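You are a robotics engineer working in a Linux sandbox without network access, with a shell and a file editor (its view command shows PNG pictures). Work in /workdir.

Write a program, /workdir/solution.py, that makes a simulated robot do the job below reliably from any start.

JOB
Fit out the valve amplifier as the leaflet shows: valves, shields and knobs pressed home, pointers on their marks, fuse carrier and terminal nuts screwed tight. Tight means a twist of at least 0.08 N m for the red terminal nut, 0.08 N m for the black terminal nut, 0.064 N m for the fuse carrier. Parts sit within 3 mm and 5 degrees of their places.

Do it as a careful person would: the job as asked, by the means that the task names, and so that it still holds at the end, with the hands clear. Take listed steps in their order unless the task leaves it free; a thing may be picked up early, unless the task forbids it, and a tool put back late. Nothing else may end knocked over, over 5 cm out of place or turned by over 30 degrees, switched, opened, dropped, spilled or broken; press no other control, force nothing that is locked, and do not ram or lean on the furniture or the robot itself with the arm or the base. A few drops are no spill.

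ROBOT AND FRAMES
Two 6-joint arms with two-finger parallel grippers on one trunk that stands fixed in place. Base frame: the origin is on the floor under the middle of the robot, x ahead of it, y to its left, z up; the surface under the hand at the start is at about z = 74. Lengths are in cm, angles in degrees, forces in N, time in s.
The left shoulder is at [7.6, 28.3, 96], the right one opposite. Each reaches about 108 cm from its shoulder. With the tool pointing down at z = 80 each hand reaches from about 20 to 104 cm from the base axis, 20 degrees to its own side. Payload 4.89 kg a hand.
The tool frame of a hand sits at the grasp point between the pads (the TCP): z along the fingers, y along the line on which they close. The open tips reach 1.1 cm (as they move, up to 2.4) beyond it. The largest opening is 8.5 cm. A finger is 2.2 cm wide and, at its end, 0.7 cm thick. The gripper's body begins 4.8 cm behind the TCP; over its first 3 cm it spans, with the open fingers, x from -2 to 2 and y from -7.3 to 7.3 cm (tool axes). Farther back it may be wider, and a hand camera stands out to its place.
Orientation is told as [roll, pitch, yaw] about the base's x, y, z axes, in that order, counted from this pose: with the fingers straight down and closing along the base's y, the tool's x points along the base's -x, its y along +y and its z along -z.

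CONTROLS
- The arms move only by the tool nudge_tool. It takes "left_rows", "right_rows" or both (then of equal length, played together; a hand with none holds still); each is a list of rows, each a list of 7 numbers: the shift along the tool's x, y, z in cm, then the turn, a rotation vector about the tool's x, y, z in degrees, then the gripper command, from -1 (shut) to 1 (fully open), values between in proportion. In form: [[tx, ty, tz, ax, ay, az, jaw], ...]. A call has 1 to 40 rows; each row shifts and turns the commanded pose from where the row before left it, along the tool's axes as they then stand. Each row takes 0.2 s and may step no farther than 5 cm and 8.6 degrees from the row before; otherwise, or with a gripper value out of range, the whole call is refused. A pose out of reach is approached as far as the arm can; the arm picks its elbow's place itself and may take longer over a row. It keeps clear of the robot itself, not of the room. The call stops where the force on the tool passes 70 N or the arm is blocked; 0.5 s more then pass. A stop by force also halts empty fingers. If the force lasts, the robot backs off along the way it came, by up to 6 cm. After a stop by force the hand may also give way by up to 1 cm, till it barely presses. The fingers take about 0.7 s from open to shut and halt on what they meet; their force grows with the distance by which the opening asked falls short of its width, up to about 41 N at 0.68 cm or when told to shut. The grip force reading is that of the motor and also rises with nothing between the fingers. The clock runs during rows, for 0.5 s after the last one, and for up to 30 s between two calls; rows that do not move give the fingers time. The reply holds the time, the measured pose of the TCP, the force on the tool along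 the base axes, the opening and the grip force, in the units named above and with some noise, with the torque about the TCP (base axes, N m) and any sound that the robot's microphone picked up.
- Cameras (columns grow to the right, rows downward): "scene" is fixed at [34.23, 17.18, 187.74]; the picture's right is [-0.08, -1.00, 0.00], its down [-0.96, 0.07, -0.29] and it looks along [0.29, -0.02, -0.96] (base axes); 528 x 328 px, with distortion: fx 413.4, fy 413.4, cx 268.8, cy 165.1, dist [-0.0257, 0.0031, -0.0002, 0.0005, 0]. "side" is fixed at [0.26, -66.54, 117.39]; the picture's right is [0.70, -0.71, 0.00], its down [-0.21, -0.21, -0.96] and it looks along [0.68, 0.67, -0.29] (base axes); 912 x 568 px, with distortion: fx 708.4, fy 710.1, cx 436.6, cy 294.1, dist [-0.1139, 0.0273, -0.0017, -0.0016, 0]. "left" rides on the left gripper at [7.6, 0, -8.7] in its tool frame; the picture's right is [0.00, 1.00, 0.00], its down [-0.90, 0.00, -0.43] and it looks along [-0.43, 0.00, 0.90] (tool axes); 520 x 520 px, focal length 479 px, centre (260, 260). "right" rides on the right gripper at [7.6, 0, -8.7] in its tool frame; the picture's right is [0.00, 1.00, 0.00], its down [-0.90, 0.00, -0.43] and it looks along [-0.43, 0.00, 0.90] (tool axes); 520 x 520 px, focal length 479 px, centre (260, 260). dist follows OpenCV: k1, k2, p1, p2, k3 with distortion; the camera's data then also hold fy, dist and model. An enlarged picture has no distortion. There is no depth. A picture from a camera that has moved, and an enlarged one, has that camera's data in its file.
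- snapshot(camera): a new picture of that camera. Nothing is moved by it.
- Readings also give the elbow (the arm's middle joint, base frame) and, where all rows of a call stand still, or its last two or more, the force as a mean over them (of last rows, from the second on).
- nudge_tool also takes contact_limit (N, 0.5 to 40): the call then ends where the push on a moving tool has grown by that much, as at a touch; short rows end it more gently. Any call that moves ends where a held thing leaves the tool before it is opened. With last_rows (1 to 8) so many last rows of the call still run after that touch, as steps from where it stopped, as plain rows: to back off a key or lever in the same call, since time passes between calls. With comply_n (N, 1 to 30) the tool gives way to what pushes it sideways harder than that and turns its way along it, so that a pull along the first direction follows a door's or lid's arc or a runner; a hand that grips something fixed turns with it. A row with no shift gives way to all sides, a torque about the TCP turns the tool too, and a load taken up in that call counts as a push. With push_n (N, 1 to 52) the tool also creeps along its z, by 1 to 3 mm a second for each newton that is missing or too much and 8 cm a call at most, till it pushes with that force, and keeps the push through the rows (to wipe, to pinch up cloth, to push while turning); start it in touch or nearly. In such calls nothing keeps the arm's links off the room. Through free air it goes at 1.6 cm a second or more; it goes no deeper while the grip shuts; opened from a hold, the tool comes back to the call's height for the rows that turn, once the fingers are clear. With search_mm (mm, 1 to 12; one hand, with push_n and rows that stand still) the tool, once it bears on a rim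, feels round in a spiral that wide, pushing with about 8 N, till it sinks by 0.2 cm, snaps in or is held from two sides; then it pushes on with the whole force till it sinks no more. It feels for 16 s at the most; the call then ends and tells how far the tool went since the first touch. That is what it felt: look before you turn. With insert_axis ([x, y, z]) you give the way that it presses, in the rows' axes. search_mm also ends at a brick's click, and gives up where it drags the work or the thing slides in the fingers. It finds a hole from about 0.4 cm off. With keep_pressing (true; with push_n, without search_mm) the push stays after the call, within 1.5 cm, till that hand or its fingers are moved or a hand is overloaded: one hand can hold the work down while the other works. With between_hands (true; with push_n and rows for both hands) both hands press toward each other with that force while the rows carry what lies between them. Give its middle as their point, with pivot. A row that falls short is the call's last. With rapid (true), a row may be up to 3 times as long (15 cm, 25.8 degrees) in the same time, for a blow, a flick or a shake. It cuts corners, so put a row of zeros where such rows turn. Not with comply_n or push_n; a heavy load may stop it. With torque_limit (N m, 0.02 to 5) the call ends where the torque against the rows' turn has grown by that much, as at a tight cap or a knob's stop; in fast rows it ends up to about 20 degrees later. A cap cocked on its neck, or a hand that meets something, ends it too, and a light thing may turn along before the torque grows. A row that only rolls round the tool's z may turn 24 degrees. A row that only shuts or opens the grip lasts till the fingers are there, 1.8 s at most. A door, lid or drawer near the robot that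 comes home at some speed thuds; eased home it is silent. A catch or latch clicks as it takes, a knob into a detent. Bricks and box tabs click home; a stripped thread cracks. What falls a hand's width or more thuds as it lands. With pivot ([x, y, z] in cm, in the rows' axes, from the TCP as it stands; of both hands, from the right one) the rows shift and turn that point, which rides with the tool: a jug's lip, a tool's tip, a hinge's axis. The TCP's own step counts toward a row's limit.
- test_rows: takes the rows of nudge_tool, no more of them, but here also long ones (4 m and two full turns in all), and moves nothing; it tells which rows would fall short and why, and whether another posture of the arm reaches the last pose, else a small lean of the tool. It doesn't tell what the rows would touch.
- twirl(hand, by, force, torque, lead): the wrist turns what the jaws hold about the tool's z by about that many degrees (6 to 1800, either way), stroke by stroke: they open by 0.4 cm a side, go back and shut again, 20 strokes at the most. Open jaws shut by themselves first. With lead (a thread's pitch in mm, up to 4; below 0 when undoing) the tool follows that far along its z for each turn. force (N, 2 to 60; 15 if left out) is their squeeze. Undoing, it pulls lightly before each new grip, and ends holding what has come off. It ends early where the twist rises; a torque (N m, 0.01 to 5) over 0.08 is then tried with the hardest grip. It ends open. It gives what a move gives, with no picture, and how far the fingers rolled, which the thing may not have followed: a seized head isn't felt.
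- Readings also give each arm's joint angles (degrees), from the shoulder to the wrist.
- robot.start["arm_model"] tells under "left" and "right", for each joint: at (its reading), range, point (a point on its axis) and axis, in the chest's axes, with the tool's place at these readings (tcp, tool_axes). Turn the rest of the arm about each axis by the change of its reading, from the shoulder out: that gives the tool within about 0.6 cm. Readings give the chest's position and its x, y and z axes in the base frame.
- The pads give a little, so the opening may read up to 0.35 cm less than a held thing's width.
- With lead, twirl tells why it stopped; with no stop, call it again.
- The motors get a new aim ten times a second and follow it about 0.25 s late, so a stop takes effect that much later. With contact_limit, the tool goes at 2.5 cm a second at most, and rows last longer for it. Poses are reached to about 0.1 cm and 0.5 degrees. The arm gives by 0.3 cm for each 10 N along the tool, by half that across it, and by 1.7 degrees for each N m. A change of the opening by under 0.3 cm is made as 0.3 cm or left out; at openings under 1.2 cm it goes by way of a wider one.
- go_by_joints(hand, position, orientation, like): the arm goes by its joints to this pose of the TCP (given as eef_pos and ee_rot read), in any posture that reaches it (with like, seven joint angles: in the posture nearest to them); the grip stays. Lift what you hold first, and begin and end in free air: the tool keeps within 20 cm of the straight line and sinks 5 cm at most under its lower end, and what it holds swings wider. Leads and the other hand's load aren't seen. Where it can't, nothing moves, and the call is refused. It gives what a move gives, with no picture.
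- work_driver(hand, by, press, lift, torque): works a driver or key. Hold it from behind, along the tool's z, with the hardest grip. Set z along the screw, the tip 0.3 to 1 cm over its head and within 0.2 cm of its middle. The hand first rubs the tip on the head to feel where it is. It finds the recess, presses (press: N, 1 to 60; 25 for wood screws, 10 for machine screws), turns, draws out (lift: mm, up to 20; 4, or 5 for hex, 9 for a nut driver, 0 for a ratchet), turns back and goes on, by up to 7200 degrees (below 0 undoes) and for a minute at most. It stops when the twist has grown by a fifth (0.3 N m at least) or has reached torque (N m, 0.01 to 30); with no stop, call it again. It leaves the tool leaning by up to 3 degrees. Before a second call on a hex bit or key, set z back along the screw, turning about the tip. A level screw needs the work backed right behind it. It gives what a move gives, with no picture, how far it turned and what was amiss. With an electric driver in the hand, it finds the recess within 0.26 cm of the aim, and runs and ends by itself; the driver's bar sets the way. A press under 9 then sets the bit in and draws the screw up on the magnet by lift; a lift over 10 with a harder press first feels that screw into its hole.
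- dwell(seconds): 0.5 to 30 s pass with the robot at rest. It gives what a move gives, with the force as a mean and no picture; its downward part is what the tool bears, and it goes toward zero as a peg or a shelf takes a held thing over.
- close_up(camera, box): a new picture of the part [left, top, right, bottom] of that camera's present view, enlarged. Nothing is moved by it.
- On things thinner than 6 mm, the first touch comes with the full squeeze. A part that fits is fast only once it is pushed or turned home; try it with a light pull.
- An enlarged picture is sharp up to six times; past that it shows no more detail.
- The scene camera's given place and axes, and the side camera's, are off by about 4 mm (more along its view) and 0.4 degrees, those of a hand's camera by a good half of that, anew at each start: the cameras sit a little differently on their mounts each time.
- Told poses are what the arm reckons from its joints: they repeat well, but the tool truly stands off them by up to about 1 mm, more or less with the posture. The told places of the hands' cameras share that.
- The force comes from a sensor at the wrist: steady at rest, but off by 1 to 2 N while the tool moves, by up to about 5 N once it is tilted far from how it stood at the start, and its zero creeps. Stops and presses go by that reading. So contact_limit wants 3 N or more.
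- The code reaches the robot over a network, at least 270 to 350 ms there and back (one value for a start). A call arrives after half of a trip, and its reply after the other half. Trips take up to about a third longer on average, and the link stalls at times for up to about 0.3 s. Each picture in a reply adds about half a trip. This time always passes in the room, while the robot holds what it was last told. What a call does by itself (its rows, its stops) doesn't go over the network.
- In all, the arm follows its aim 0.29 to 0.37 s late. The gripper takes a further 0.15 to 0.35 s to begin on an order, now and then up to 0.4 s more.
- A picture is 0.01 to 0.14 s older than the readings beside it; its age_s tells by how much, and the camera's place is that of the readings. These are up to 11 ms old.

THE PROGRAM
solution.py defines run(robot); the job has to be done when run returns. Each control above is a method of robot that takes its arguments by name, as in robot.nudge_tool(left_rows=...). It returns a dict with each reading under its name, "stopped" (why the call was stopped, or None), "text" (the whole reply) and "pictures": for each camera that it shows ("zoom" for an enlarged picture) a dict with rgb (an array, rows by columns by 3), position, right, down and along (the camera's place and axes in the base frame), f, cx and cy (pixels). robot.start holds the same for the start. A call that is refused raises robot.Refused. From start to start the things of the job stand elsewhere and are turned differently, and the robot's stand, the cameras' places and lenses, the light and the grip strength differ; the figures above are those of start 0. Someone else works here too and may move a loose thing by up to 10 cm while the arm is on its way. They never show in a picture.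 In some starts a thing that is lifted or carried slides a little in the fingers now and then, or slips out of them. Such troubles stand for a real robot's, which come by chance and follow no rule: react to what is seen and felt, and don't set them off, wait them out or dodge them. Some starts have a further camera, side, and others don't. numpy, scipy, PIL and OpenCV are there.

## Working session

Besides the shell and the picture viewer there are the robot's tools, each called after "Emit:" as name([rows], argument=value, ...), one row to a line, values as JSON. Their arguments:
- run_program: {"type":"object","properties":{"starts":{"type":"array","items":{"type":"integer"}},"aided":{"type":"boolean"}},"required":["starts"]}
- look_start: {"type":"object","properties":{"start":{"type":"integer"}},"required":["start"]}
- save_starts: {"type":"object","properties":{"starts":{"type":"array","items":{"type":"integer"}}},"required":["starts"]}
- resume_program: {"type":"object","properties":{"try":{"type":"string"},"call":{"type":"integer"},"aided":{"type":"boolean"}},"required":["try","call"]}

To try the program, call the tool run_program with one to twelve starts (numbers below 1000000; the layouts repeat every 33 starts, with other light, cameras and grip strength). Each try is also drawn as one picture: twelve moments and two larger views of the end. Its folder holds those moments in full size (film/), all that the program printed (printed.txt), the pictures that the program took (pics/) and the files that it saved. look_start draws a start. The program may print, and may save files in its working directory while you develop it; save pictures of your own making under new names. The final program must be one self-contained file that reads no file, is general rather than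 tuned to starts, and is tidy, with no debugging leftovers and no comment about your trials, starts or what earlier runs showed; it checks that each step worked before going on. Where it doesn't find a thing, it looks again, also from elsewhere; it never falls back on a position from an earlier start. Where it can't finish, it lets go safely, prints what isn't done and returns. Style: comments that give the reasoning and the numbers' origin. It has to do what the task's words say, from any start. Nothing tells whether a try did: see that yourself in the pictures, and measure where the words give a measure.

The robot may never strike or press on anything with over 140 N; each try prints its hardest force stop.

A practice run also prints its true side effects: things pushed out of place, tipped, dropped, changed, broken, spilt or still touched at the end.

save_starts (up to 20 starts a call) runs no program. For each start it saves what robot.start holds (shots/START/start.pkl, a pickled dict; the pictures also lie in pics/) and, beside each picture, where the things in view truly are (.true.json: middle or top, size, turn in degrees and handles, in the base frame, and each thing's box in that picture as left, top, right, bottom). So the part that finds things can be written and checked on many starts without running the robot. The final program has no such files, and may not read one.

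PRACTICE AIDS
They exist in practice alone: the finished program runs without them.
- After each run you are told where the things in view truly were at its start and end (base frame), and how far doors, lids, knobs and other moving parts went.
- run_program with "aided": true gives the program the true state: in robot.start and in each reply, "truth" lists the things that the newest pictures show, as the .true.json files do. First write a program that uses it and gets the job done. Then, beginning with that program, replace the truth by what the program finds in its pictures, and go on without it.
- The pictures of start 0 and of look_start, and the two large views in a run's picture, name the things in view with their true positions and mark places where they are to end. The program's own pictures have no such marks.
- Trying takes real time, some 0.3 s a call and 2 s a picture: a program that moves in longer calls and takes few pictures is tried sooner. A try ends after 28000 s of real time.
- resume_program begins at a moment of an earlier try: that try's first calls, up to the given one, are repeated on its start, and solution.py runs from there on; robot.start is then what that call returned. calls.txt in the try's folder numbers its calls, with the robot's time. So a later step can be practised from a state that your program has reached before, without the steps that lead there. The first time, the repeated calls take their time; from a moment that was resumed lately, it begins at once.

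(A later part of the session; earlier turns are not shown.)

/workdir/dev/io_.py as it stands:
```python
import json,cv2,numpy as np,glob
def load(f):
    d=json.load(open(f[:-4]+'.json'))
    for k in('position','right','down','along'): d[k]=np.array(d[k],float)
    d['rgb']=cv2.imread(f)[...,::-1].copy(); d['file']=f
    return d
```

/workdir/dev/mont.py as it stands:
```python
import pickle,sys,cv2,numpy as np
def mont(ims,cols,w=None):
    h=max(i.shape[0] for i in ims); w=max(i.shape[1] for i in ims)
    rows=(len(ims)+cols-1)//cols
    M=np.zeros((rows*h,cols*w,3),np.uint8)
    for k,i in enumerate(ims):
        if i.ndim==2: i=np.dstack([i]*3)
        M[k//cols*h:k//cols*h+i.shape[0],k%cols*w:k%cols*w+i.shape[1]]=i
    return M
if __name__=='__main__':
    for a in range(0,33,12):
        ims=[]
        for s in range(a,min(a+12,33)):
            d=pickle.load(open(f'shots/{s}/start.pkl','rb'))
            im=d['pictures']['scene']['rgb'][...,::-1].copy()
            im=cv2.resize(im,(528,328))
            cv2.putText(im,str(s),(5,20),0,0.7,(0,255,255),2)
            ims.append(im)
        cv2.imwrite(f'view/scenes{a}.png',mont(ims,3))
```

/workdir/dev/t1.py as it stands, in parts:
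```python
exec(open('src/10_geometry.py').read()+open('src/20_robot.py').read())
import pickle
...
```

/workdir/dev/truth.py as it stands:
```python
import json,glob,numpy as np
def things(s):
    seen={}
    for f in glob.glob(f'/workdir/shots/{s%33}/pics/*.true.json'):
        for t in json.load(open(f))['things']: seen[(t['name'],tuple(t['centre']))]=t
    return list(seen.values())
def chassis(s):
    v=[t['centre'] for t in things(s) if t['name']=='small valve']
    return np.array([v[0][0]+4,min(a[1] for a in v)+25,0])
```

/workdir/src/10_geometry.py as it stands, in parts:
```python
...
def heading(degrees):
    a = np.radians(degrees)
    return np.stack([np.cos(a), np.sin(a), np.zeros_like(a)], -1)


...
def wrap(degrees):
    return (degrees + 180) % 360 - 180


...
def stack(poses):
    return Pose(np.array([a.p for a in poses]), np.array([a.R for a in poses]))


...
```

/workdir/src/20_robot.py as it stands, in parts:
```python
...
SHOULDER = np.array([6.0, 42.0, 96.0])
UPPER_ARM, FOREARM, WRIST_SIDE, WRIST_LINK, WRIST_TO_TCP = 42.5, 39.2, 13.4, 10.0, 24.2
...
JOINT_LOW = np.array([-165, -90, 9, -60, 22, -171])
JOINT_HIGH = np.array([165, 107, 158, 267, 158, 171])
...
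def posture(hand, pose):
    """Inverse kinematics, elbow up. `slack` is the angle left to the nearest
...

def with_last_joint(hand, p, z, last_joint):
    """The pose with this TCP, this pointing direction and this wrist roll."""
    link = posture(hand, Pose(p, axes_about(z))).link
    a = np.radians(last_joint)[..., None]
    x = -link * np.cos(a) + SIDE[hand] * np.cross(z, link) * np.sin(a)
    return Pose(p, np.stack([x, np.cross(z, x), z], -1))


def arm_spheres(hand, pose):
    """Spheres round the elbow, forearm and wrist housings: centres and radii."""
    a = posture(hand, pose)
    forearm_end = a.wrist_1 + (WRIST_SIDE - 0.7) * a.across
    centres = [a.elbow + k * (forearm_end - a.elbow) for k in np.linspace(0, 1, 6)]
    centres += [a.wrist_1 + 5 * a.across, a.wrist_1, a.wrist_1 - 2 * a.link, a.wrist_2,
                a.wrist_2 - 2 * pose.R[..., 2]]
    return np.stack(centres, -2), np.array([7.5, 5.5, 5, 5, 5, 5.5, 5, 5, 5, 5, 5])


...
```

View /workdir/view/a.png

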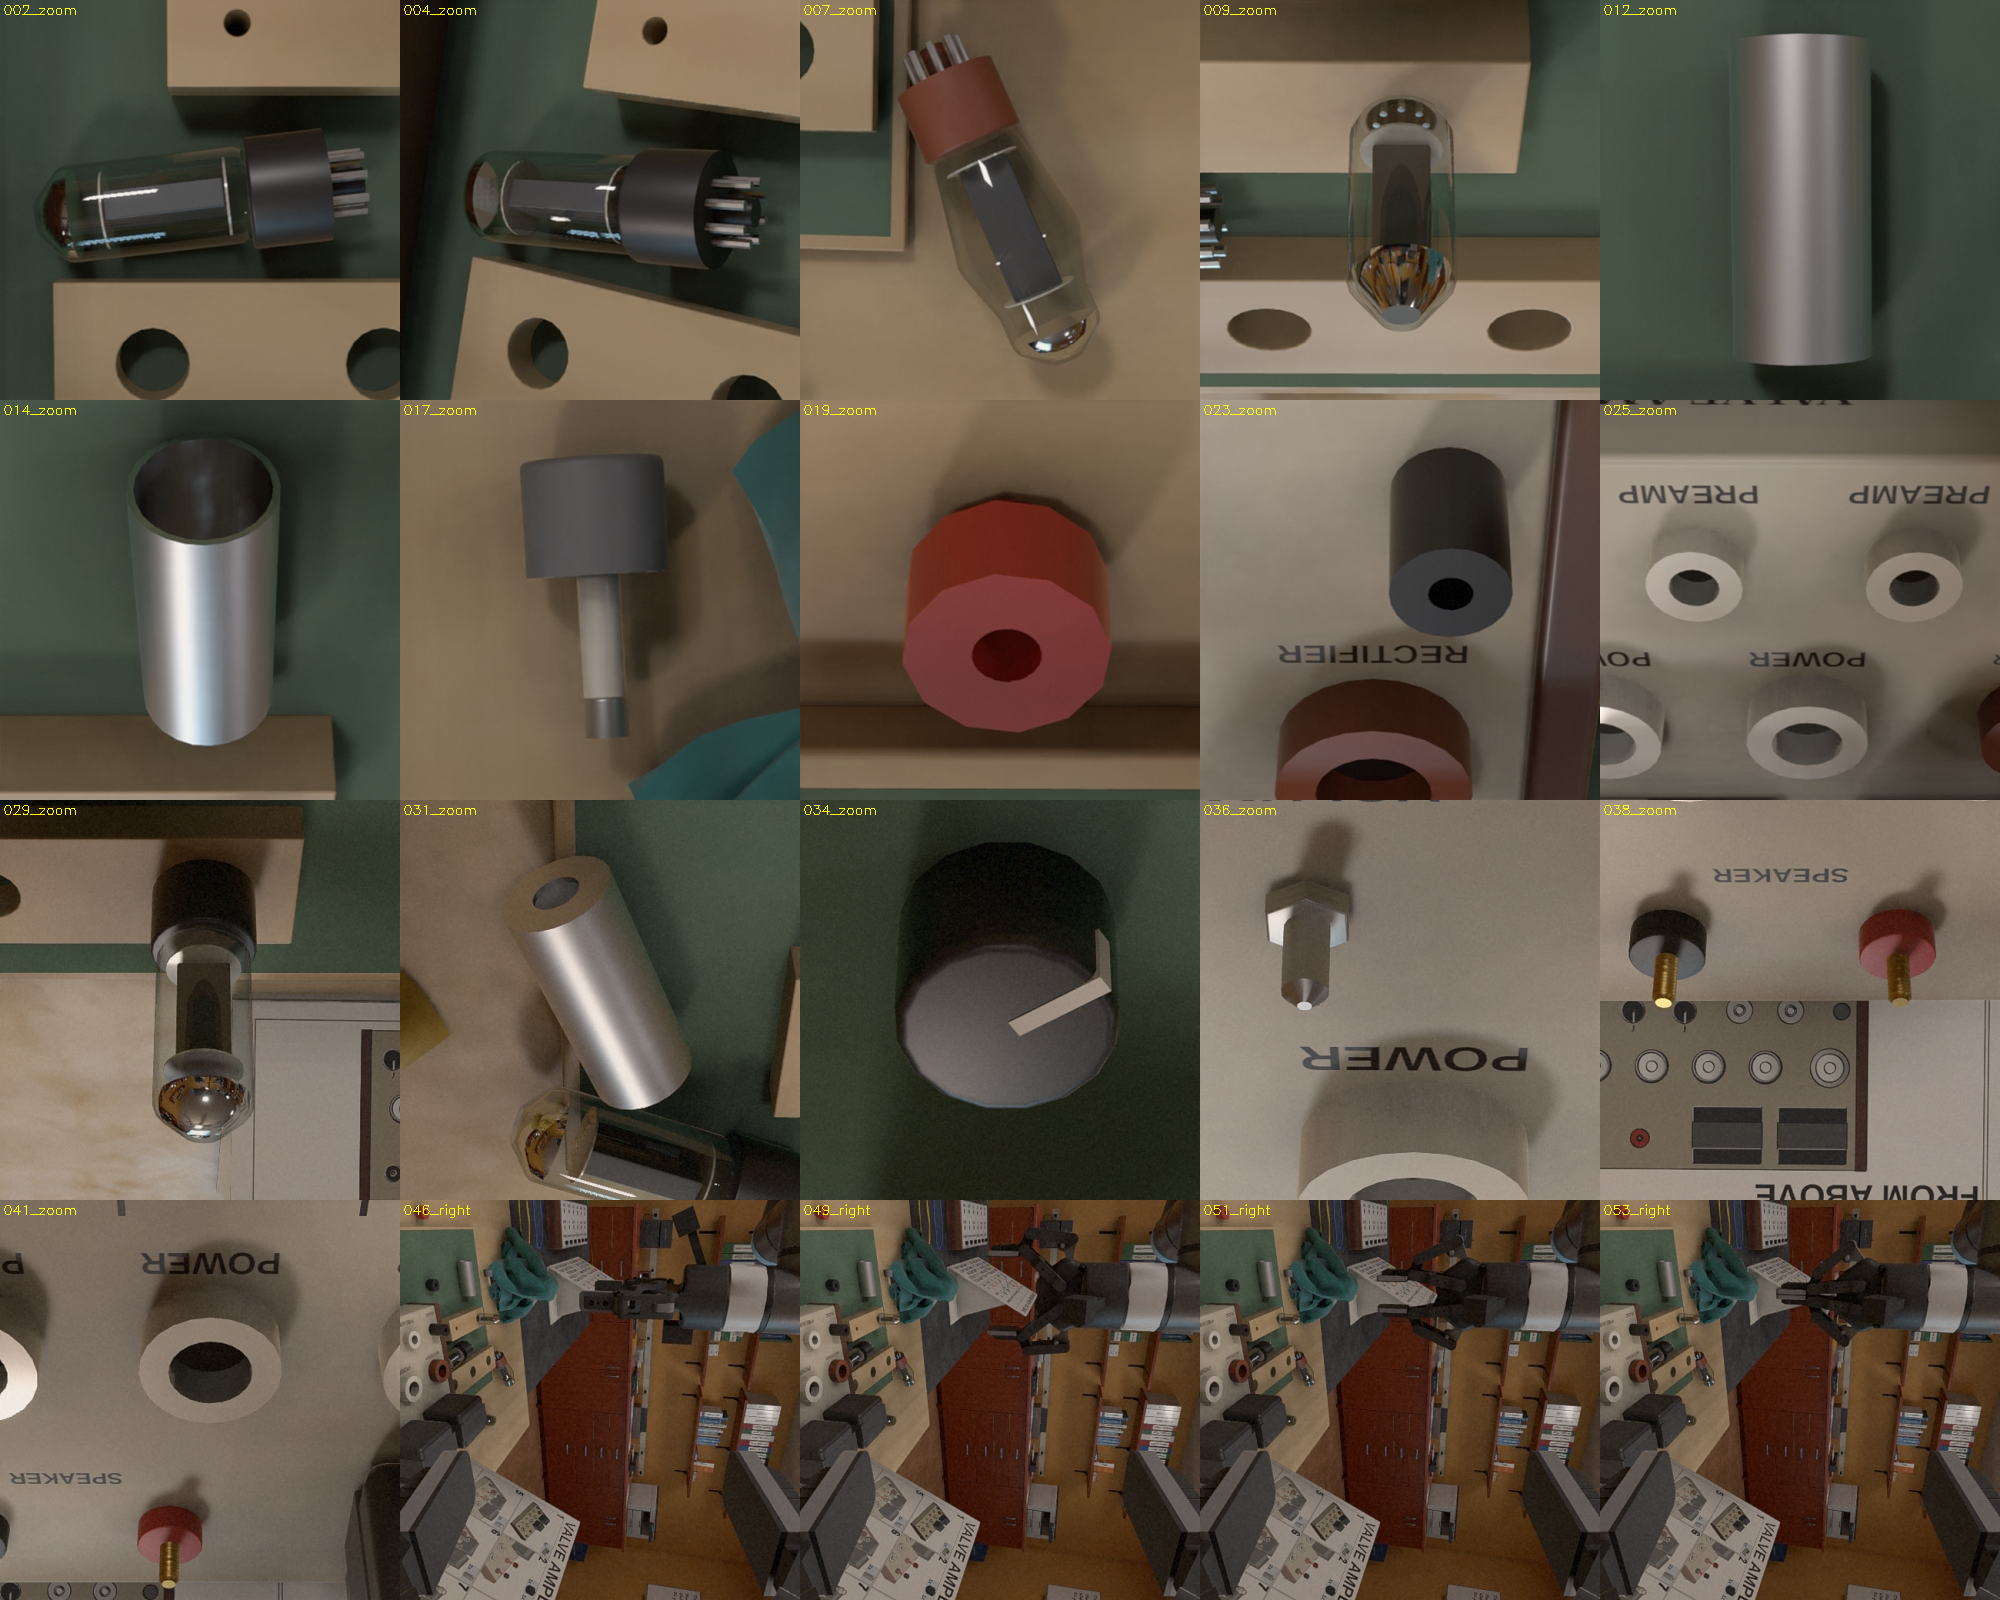

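View /workdir/view/b.png

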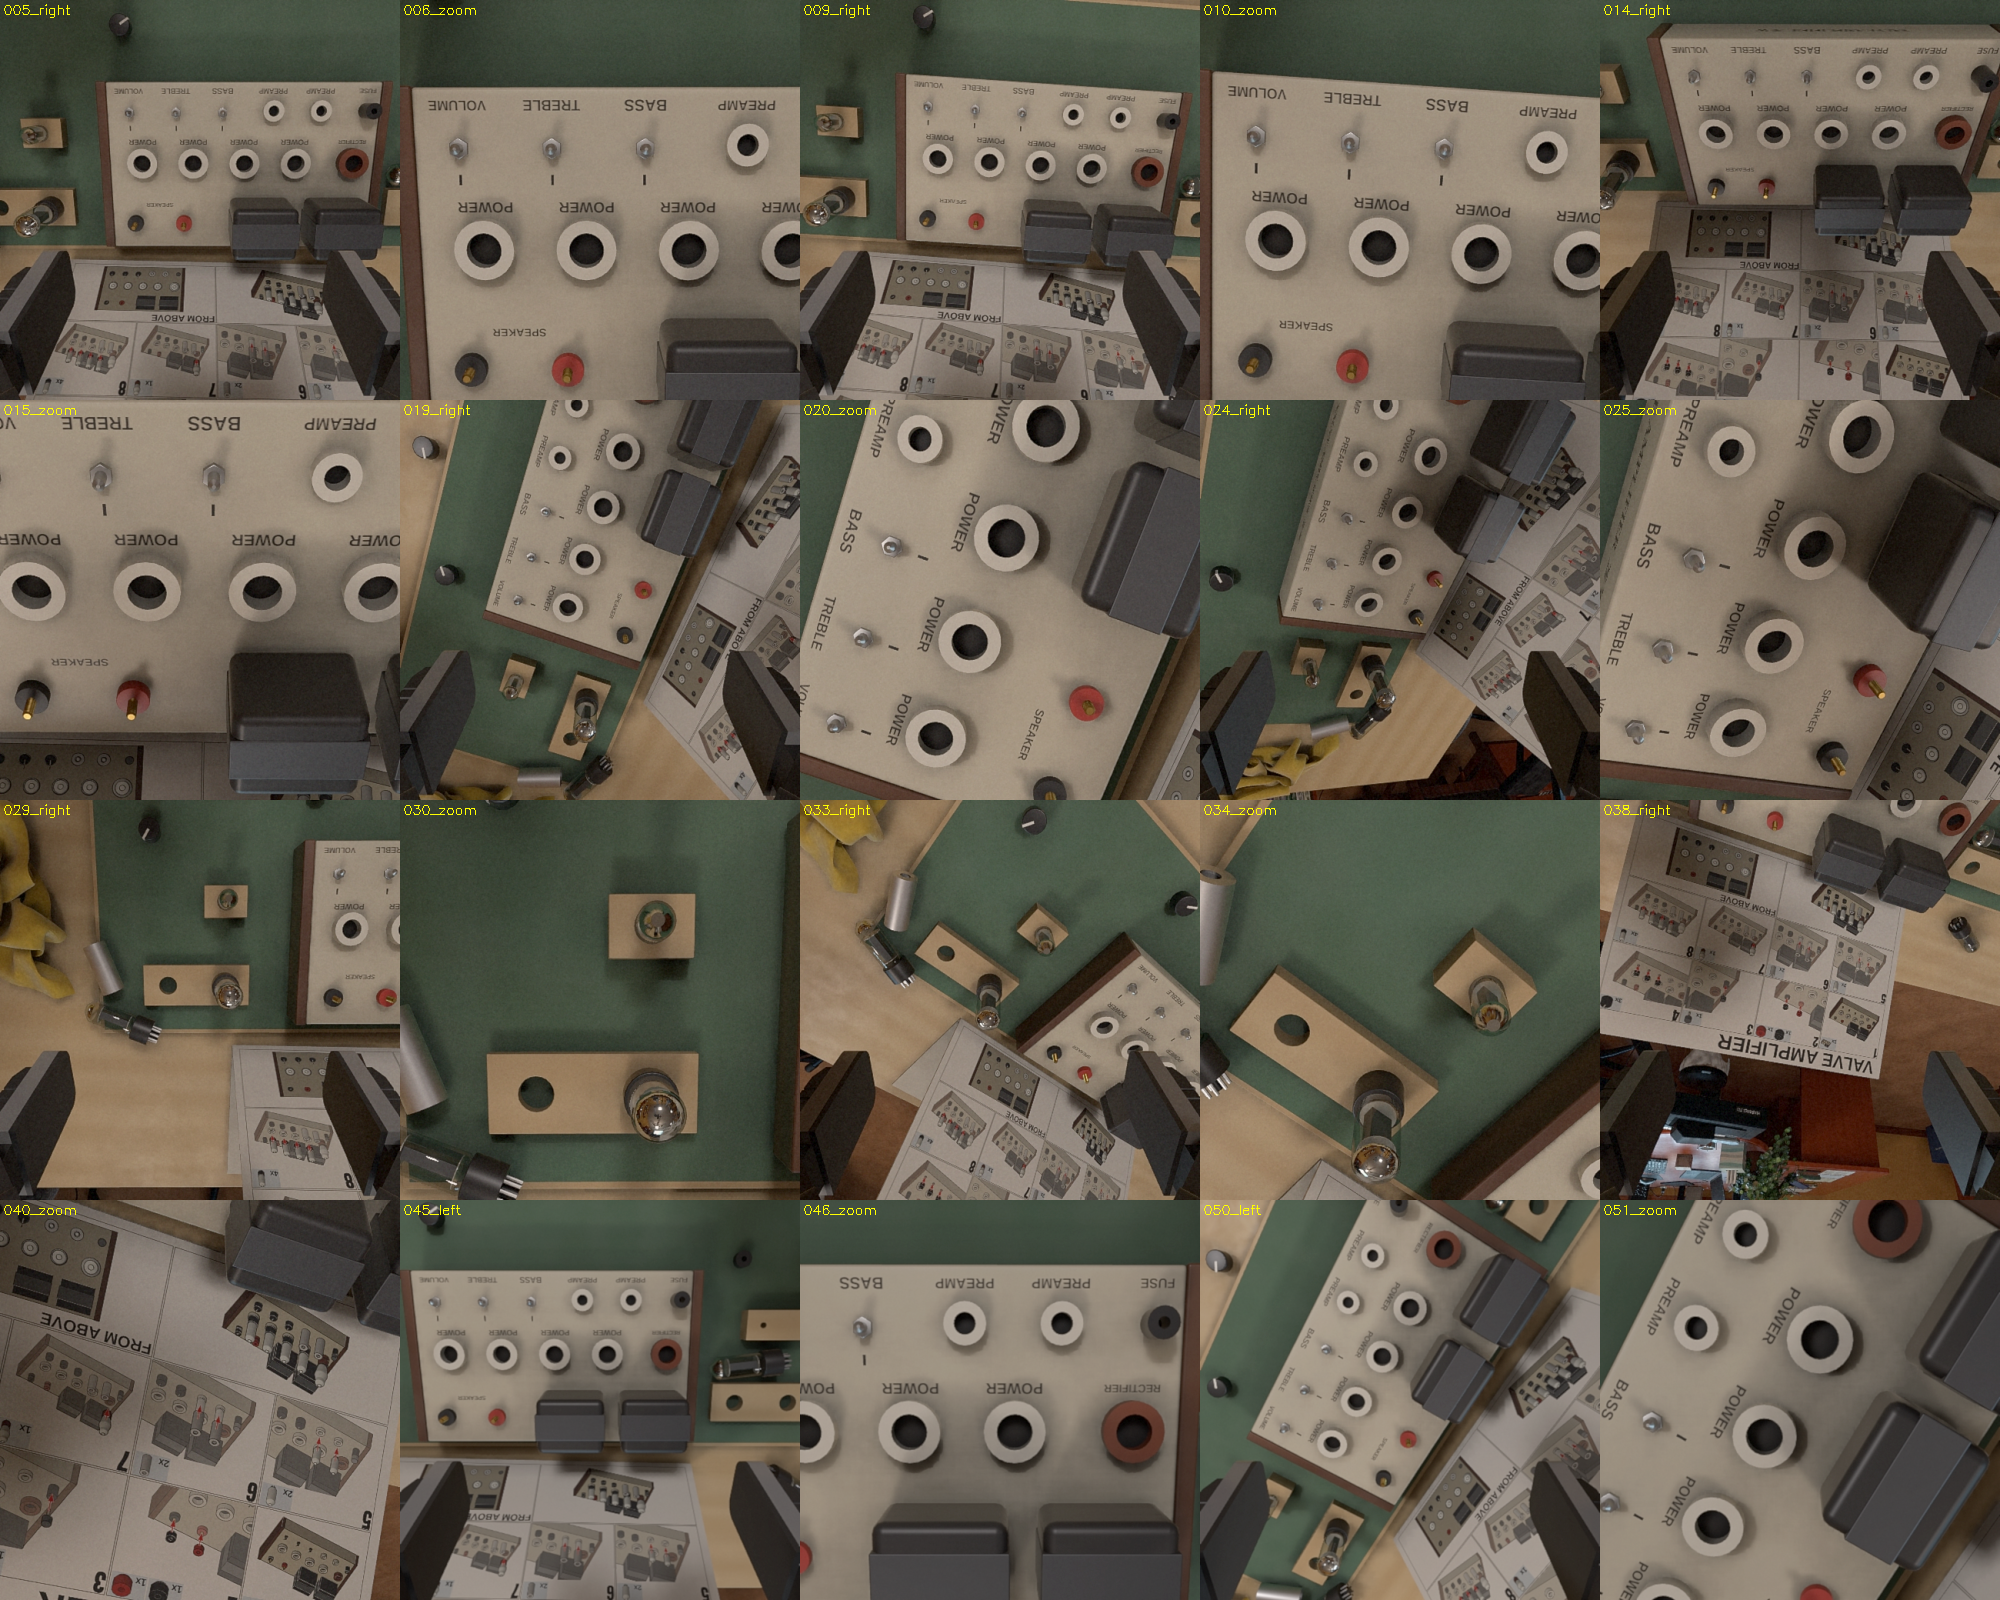

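```bash
cd /workdir; python - <<'EOF'
import re
s=open('src/20_robot.py').read()
a=s.index('def with_last_joint'); b=s.index('def arm_spheres')
s=s[:a]+'''def tool_pose(hand, joints):
    """Forward kinematics, the inverse of `posture`."""
    mirror = np.array([1, SIDE[hand], 1])
    out, across = heading(-joints[..., 0]), heading(90 - joints[..., 0])
    _, lift, bend, q4, q5, q6 = np.radians(np.moveaxis(joints, -1, 0))[..., None]
    link = np.cos(lift + bend - q4) * out - np.sin(lift + bend - q4) * UP
    z = np.sin(q5) * np.cross(across, link) - np.cos(q5) * across
    x = np.sin(q6) * np.cross(z, link) - np.cos(q6) * link
    p = SHOULDER - WRIST_SIDE * across + WRIST_LINK * link + WRIST_TO_TCP * z
    for reach, lean in ((UPPER_ARM, lift), (FOREARM, lift + bend)):
        p = p + reach * (np.sin(lean) * out + np.cos(lean) * UP)
    x, z = x * mirror, z * mirror
    return Pose(p * mirror, np.stack([x, np.cross(z, x), z], -1))


'''+s[b:]
open('src/20_robot.py','w').write(s)
EOF
cat > dev/build.py <<'EOF'
"""Concatenate src/*.py (and optional dev footers) into a file."""
import sys,glob
def source(extra=()):
    parts=[open(f).read().strip('\n') for f in sorted(glob.glob('/workdir/src/*.py'))]+[open(f).read() for f in extra]
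    return '\n\n\n'.join(parts)+'\n'
if __name__=='__main__':
    open('/workdir/solution.py','w').write(source(sys.argv[1:]))
    compile(open('/workdir/solution.py').read(),'solution.py','exec')
EOF
cat > dev/S.py <<'EOF'
"""from S import *  -> everything of the present sources."""
import sys,glob
sys.path.insert(0,'/workdir/dev')
for _f in sorted(glob.glob('/workdir/src/*.py')):
    exec(compile(open(_f).read(),_f,'exec'),globals())
np.set_printoptions(precision=2,suppress=True,linewidth=200)
EOF
cat > dev/t2.py <<'EOF'
from S import *
rng=np.random.default_rng(0)
q=rng.uniform(JOINT_LOW,JOINT_HIGH,(2000,6))
for h in HANDS:
    P=tool_pose(h,q); a=posture(h,P); e=np.abs(wrap(a.joints-q)).max(1); print((e<1e-4).mean())
import pickle
st=pickle.load(open('shots/1/start.pkl','rb')); print(st.keys()); print(st['text'][:1500])
for h in HANDS: print(tool_pose(h,np.delete(np.array(st[h+'_joint angles']),2)).p, st[h+'_eef_pos'])
for s in range(33):
    st=pickle.load(open(f'shots/{s}/start.pkl','rb')); print(s,st['left_eef_pos'],st['left_ee_rot'],st['right_eef_pos'],st['right_ee_rot'],list(st['pictures']))
EOF
python dev/t2.py
```

```text
0.7415
0.7415
dict_keys(['stopped', 'text', 't', 'left_eef_pos', 'left_ee_rot', 'left_ft_force', 'left_torque', 'left_grip_width', 'left_grasp_force', 'left_joint angles', 'left_elbow', 'right_eef_pos', 'right_ee_rot', 'right_ft_force', 'right_torque', 'right_grip_width', 'right_grasp_force', 'right_joint angles', 'right_elbow', 'chest position', 'chest axes', 'pictures', 'arm_model'])
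t: 0.0
left_eef_pos: [59.28, 34.77, 101.66]
left_ee_rot: [0.0, 0.1, -0.1]
left_ft_force: [0.0, 0.0, 0.0]
left_torque: [0.0, 0.0, 0.0]
left_grip_width: 8.53
left_grasp_force: 0.1
left_joint angles: [-6.7, 6.6, 0.0, 101.7, 108.2, 90.0, -6.8]
left_elbow: [11.01, 41.9, 138.21]
right_eef_pos: [58.08, -12.61, 103.43]
right_ee_rot: [0.0, 0.0, 0.0]
right_ft_force: [0.0, 0.0, 0.0]
right_torque: [0.0, 0.0, 0.0]
right_grip_width: 8.53
right_grasp_force: 0.0
right_joint angles: [16.5, 14.0, 0.0, 90.1, 104.2, 90.0, 16.5]
right_elbow: [15.7, -38.39, 137.18]
chest position: [-0.0, -0.01, 96.0]
chest axes: [[1.0, -0.0002, 0.0], [0.0002, 1.0, 0.0], [0.0, 0.0, 1.0]]
[ 59.27  34.77 101.69] [59.28, 34.77, 101.66]
[ 58.13 -12.58 103.51] [58.08, -12.61, 103.43]
0 [56.84, 34.58, 102.22] [0.0, 0.0, 0.0] [53.77, -15.56, 111.03] [0.1, 0.0, 0.0] ['scene', 'right', 'left', 'side']
1 [59.28, 34.77, 101.66] [0.0, 0.1, -0.1] [58.08, -12.61, 103.43] [0.0, 0.0, 0.0] ['scene', 'right', 'left', 'side']
2 [52.46, 19.81, 106.25] [-0.1, 0.1, 0.1] [69.17, -41.68, 103.22] [0.0, 0.0, 0.0] ['scene', 'right', 'left', 'side']
3 [48.72, 27.69, 110.44] [-0.1, -0.1, -0.1] [59.47, -20.72, 103.17] [0.0, 0.0, -0.1] ['scene', 'right', 'left', 'side']
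4 [57.1, 24.53, 107.79] [0.0, -0.1, 0.2] [53.02, -18.23, 107.36] [-0.1, 0.1, -0.1] ['scene', 'right', 'left', 'side']
5 [54.59, 12.88, 109.85] [0.0, 0.0, 0.0] [49.89, -25.41, 105.2] [0.0, 0.1, 0.1] ['scene', 'right', 'left', 'side']
6 [65.61, 28.16, 108.49] [0.0, 0.0, 0.0] [59.93, -29.85, 107.8] [0.0, -0.1, 0.1] ['scene', 'right', 'left', 'side']
7 [51.79, 21.49, 111.7] [0.0, 0.1, 0.0] [60.21, -22.65, 111.36] [0.0, -0.1, -0.1] ['scene', 'right', 'left', 'side']
8 [51.61, 21.96, 110.49] [0.0, -0.1, 0.0] [60.73, -29.58, 108.59] [0.0, -0.2, -0.2] ['scene', 'right', 'left', 'side']
9 [52.48, 28.62, 102.61] [0.0, 0.0, 0.0] [57.01, -25.95, 105.18] [0.0, 0.0, 0.0] ['scene', 'right', 'left', 'side']
10 [64.52, 35.47, 105.04] [0.1, 0.0, 0.2] [64.01, -21.93, 106.94] [0.0, 0.0, 0.0] ['scene', 'right', 'left', 'side']
11 [53.54, 16.56, 101.82] [0.0, 0.0, 0.0] [67.28, -41.78, 103.61] [0.0, -0.1, 0.0] ['scene', 'right', 'left', 'side']
12 [56.45, 18.46, 105.58] [0.0, 0.0, 0.0] [61.26, -33.68, 109.59] [0.0, 0.0, -0.1] ['scene', 'right', 'left', 'side']
13 [54.14, 14.47, 101.94] [0.0, 0.0, 0.0] [55.65, -23.39, 102.49] [0.1, 0.0, -0.1] ['scene', 'right', 'left', 'side']
14 [53.68, 16.14, 106.15] [0.0, 0.0, 0.0] [55.39, -23.22, 102.4] [0.0, 0.0, 0.0] ['scene', 'right', 'left', 'side']
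15 [62.29, 24.16, 103.28] [0.0, 0.1, 0.0] [57.51, -28.01, 108.13] [0.0, -0.1, -0.1] ['scene', 'right', 'left', 'side']
16 [55.42, 21.05, 105.7] [0.0, 0.0, 0.0] [67.7, -32.69, 106.61] [0.0, 0.0, 0.0] ['scene', 'right', 'left', 'side']
17 [59.38, 26.28, 107.37] [0.0, 0.0, 0.0] [62.94, -29.43, 111.55] [0.0, 0.0, 0.0] ['scene', 'right', 'left', 'side']
18 [67.47, 29.95, 107.22] [-0.1, 0.0, -0.1] [54.25, -14.05, 108.3] [0.1, 0.0, -0.1] ['scene', 'right', 'left', 'side']
19 [53.71, 16.14, 112.18] [0.0, 0.0, 0.0] [61.11, -41.6, 108.74] [0.0, -0.1, 0.0] ['scene', 'right', 'left', 'side']
20 [53.44, 27.25, 105.26] [0.0, 0.0, -0.2] [57.02, -24.68, 109.34] [0.0, 0.0, 0.0] ['scene', 'right', 'left', 'side']
21 [54.7, 12.27, 109.81] [0.0, 0.0, 0.0] [66.88, -42.7, 105.12] [-0.1, 0.0, 0.0] ['scene', 'right', 'left', 'side']
22 [52.09, 20.66, 110.29] [0.0, 0.0, 0.0] [48.86, -27.5, 108.83] [0.0, 0.0, 0.0] ['scene', 'right', 'left', 'side']
23 [59.41, 42.25, 110.43] [0.0, 0.0, 0.0] [54.3, -13.84, 104.16] [0.1, 0.0, 0.0] ['scene', 'right', 'left', 'side']
24 [52.2, 20.36, 112.06] [0.0, 0.0, -0.1] [67.65, -27.88, 106.09] [0.0, 0.0, 0.0] ['scene', 'right', 'left', 'side']
25 [52.74, 18.96, 111.41] [0.0, 0.0, -0.1] [60.09, -38.45, 104.88] [-0.1, -0.1, 0.0] ['scene', 'right', 'left', 'side']
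26 [61.17, 17.78, 106.28] [0.0, 0.0, 0.0] [53.48, -31.65, 108.36] [0.0, 0.0, 0.0] ['scene', 'right', 'left', 'side']
27 [62.12, 20.56, 109.2] [0.0, 0.0, 0.0] [67.34, -40.45, 103.72] [0.0, 0.0, 0.0] ['scene', 'right', 'left', 'side']
28 [53.77, 15.78, 104.47] [0.0, 0.0, 0.0] [60.93, -22.85, 108.38] [0.0, 0.0, 0.0] ['scene', 'right', 'left', 'side']
29 [68.15, 33.95, 101.65] [0.0, 0.0, 0.0] [54.75, -23.72, 105.0] [0.1, 0.0, -0.1] ['scene', 'right', 'left', 'side']
30 [51.58, 22.1, 110.98] [0.0, 0.1, 0.1] [52.69, -28.08, 108.38] [0.0, 0.0, 0.0] ['scene', 'right', 'left', 'side']
31 [55.4, 24.75, 104.79] [0.0, 0.0, 0.0] [51.82, -21.44, 106.02] [0.0, 0.0, -0.1] ['scene', 'right', 'left', 'side']
32 [63.59, 23.65, 106.84] [-0.1, 0.0, 0.1] [51.97, -36.99, 103.89] [-0.1, 0.0, 0.0] ['scene', 'right', 'left', 'side']
```

```bash
cd /workdir; cat > dev/o6.py <<'EOF'
from S import *
from truth import *
from io_ import load
from mont import mont
ims=[]
for s in (0,1,2,4,5,7,9,11,13,16,22,23):
    p=load(f'shots/{s}/pics/000_scene.png'); c=chassis(s)
    ys=np.arange(75,-75,-0.3); xs=np.arange(50,-75,-0.3)
    P=np.stack([xs[:,None]+0*ys+c[0],ys+0*xs[:,None]+c[1],74+0*xs[:,None]*ys],-1)
    d=P-p['position']; w=d@p['along']; u=d@p['right']/w; v=d@p['down']/w; k=1+p['dist'][0]*(u*u+v*v)
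    im=cv2.remap(p['rgb'],(p['cx']-.5+p['f']*u*k).astype('f'),(p['cy']-.5+p['f']*v*k).astype('f'),cv2.INTER_LINEAR)[...,::-1].copy()
    for a in range(-70,50,10):
        i=int((50-a)/0.3); cv2.line(im,(0,i),(8,i),(0,255,255)); cv2.putText(im,str(a),(10,i+4),0,.35,(0,255,255))
    for a in range(-60,70,20):
        i=int((75-a)/0.3); cv2.line(im,(i,0),(i,8),(0,255,255)); cv2.putText(im,str(a),(i-8,20),0,.35,(0,255,255))
    cv2.putText(im,f'{s} {c[:2]}',(200,400),0,.5,(255,255,255)); ims.append(im)
cv2.imwrite('view/a.png',mont(ims,4))
EOF
python dev/o6.py
```

```text
(no output)
```

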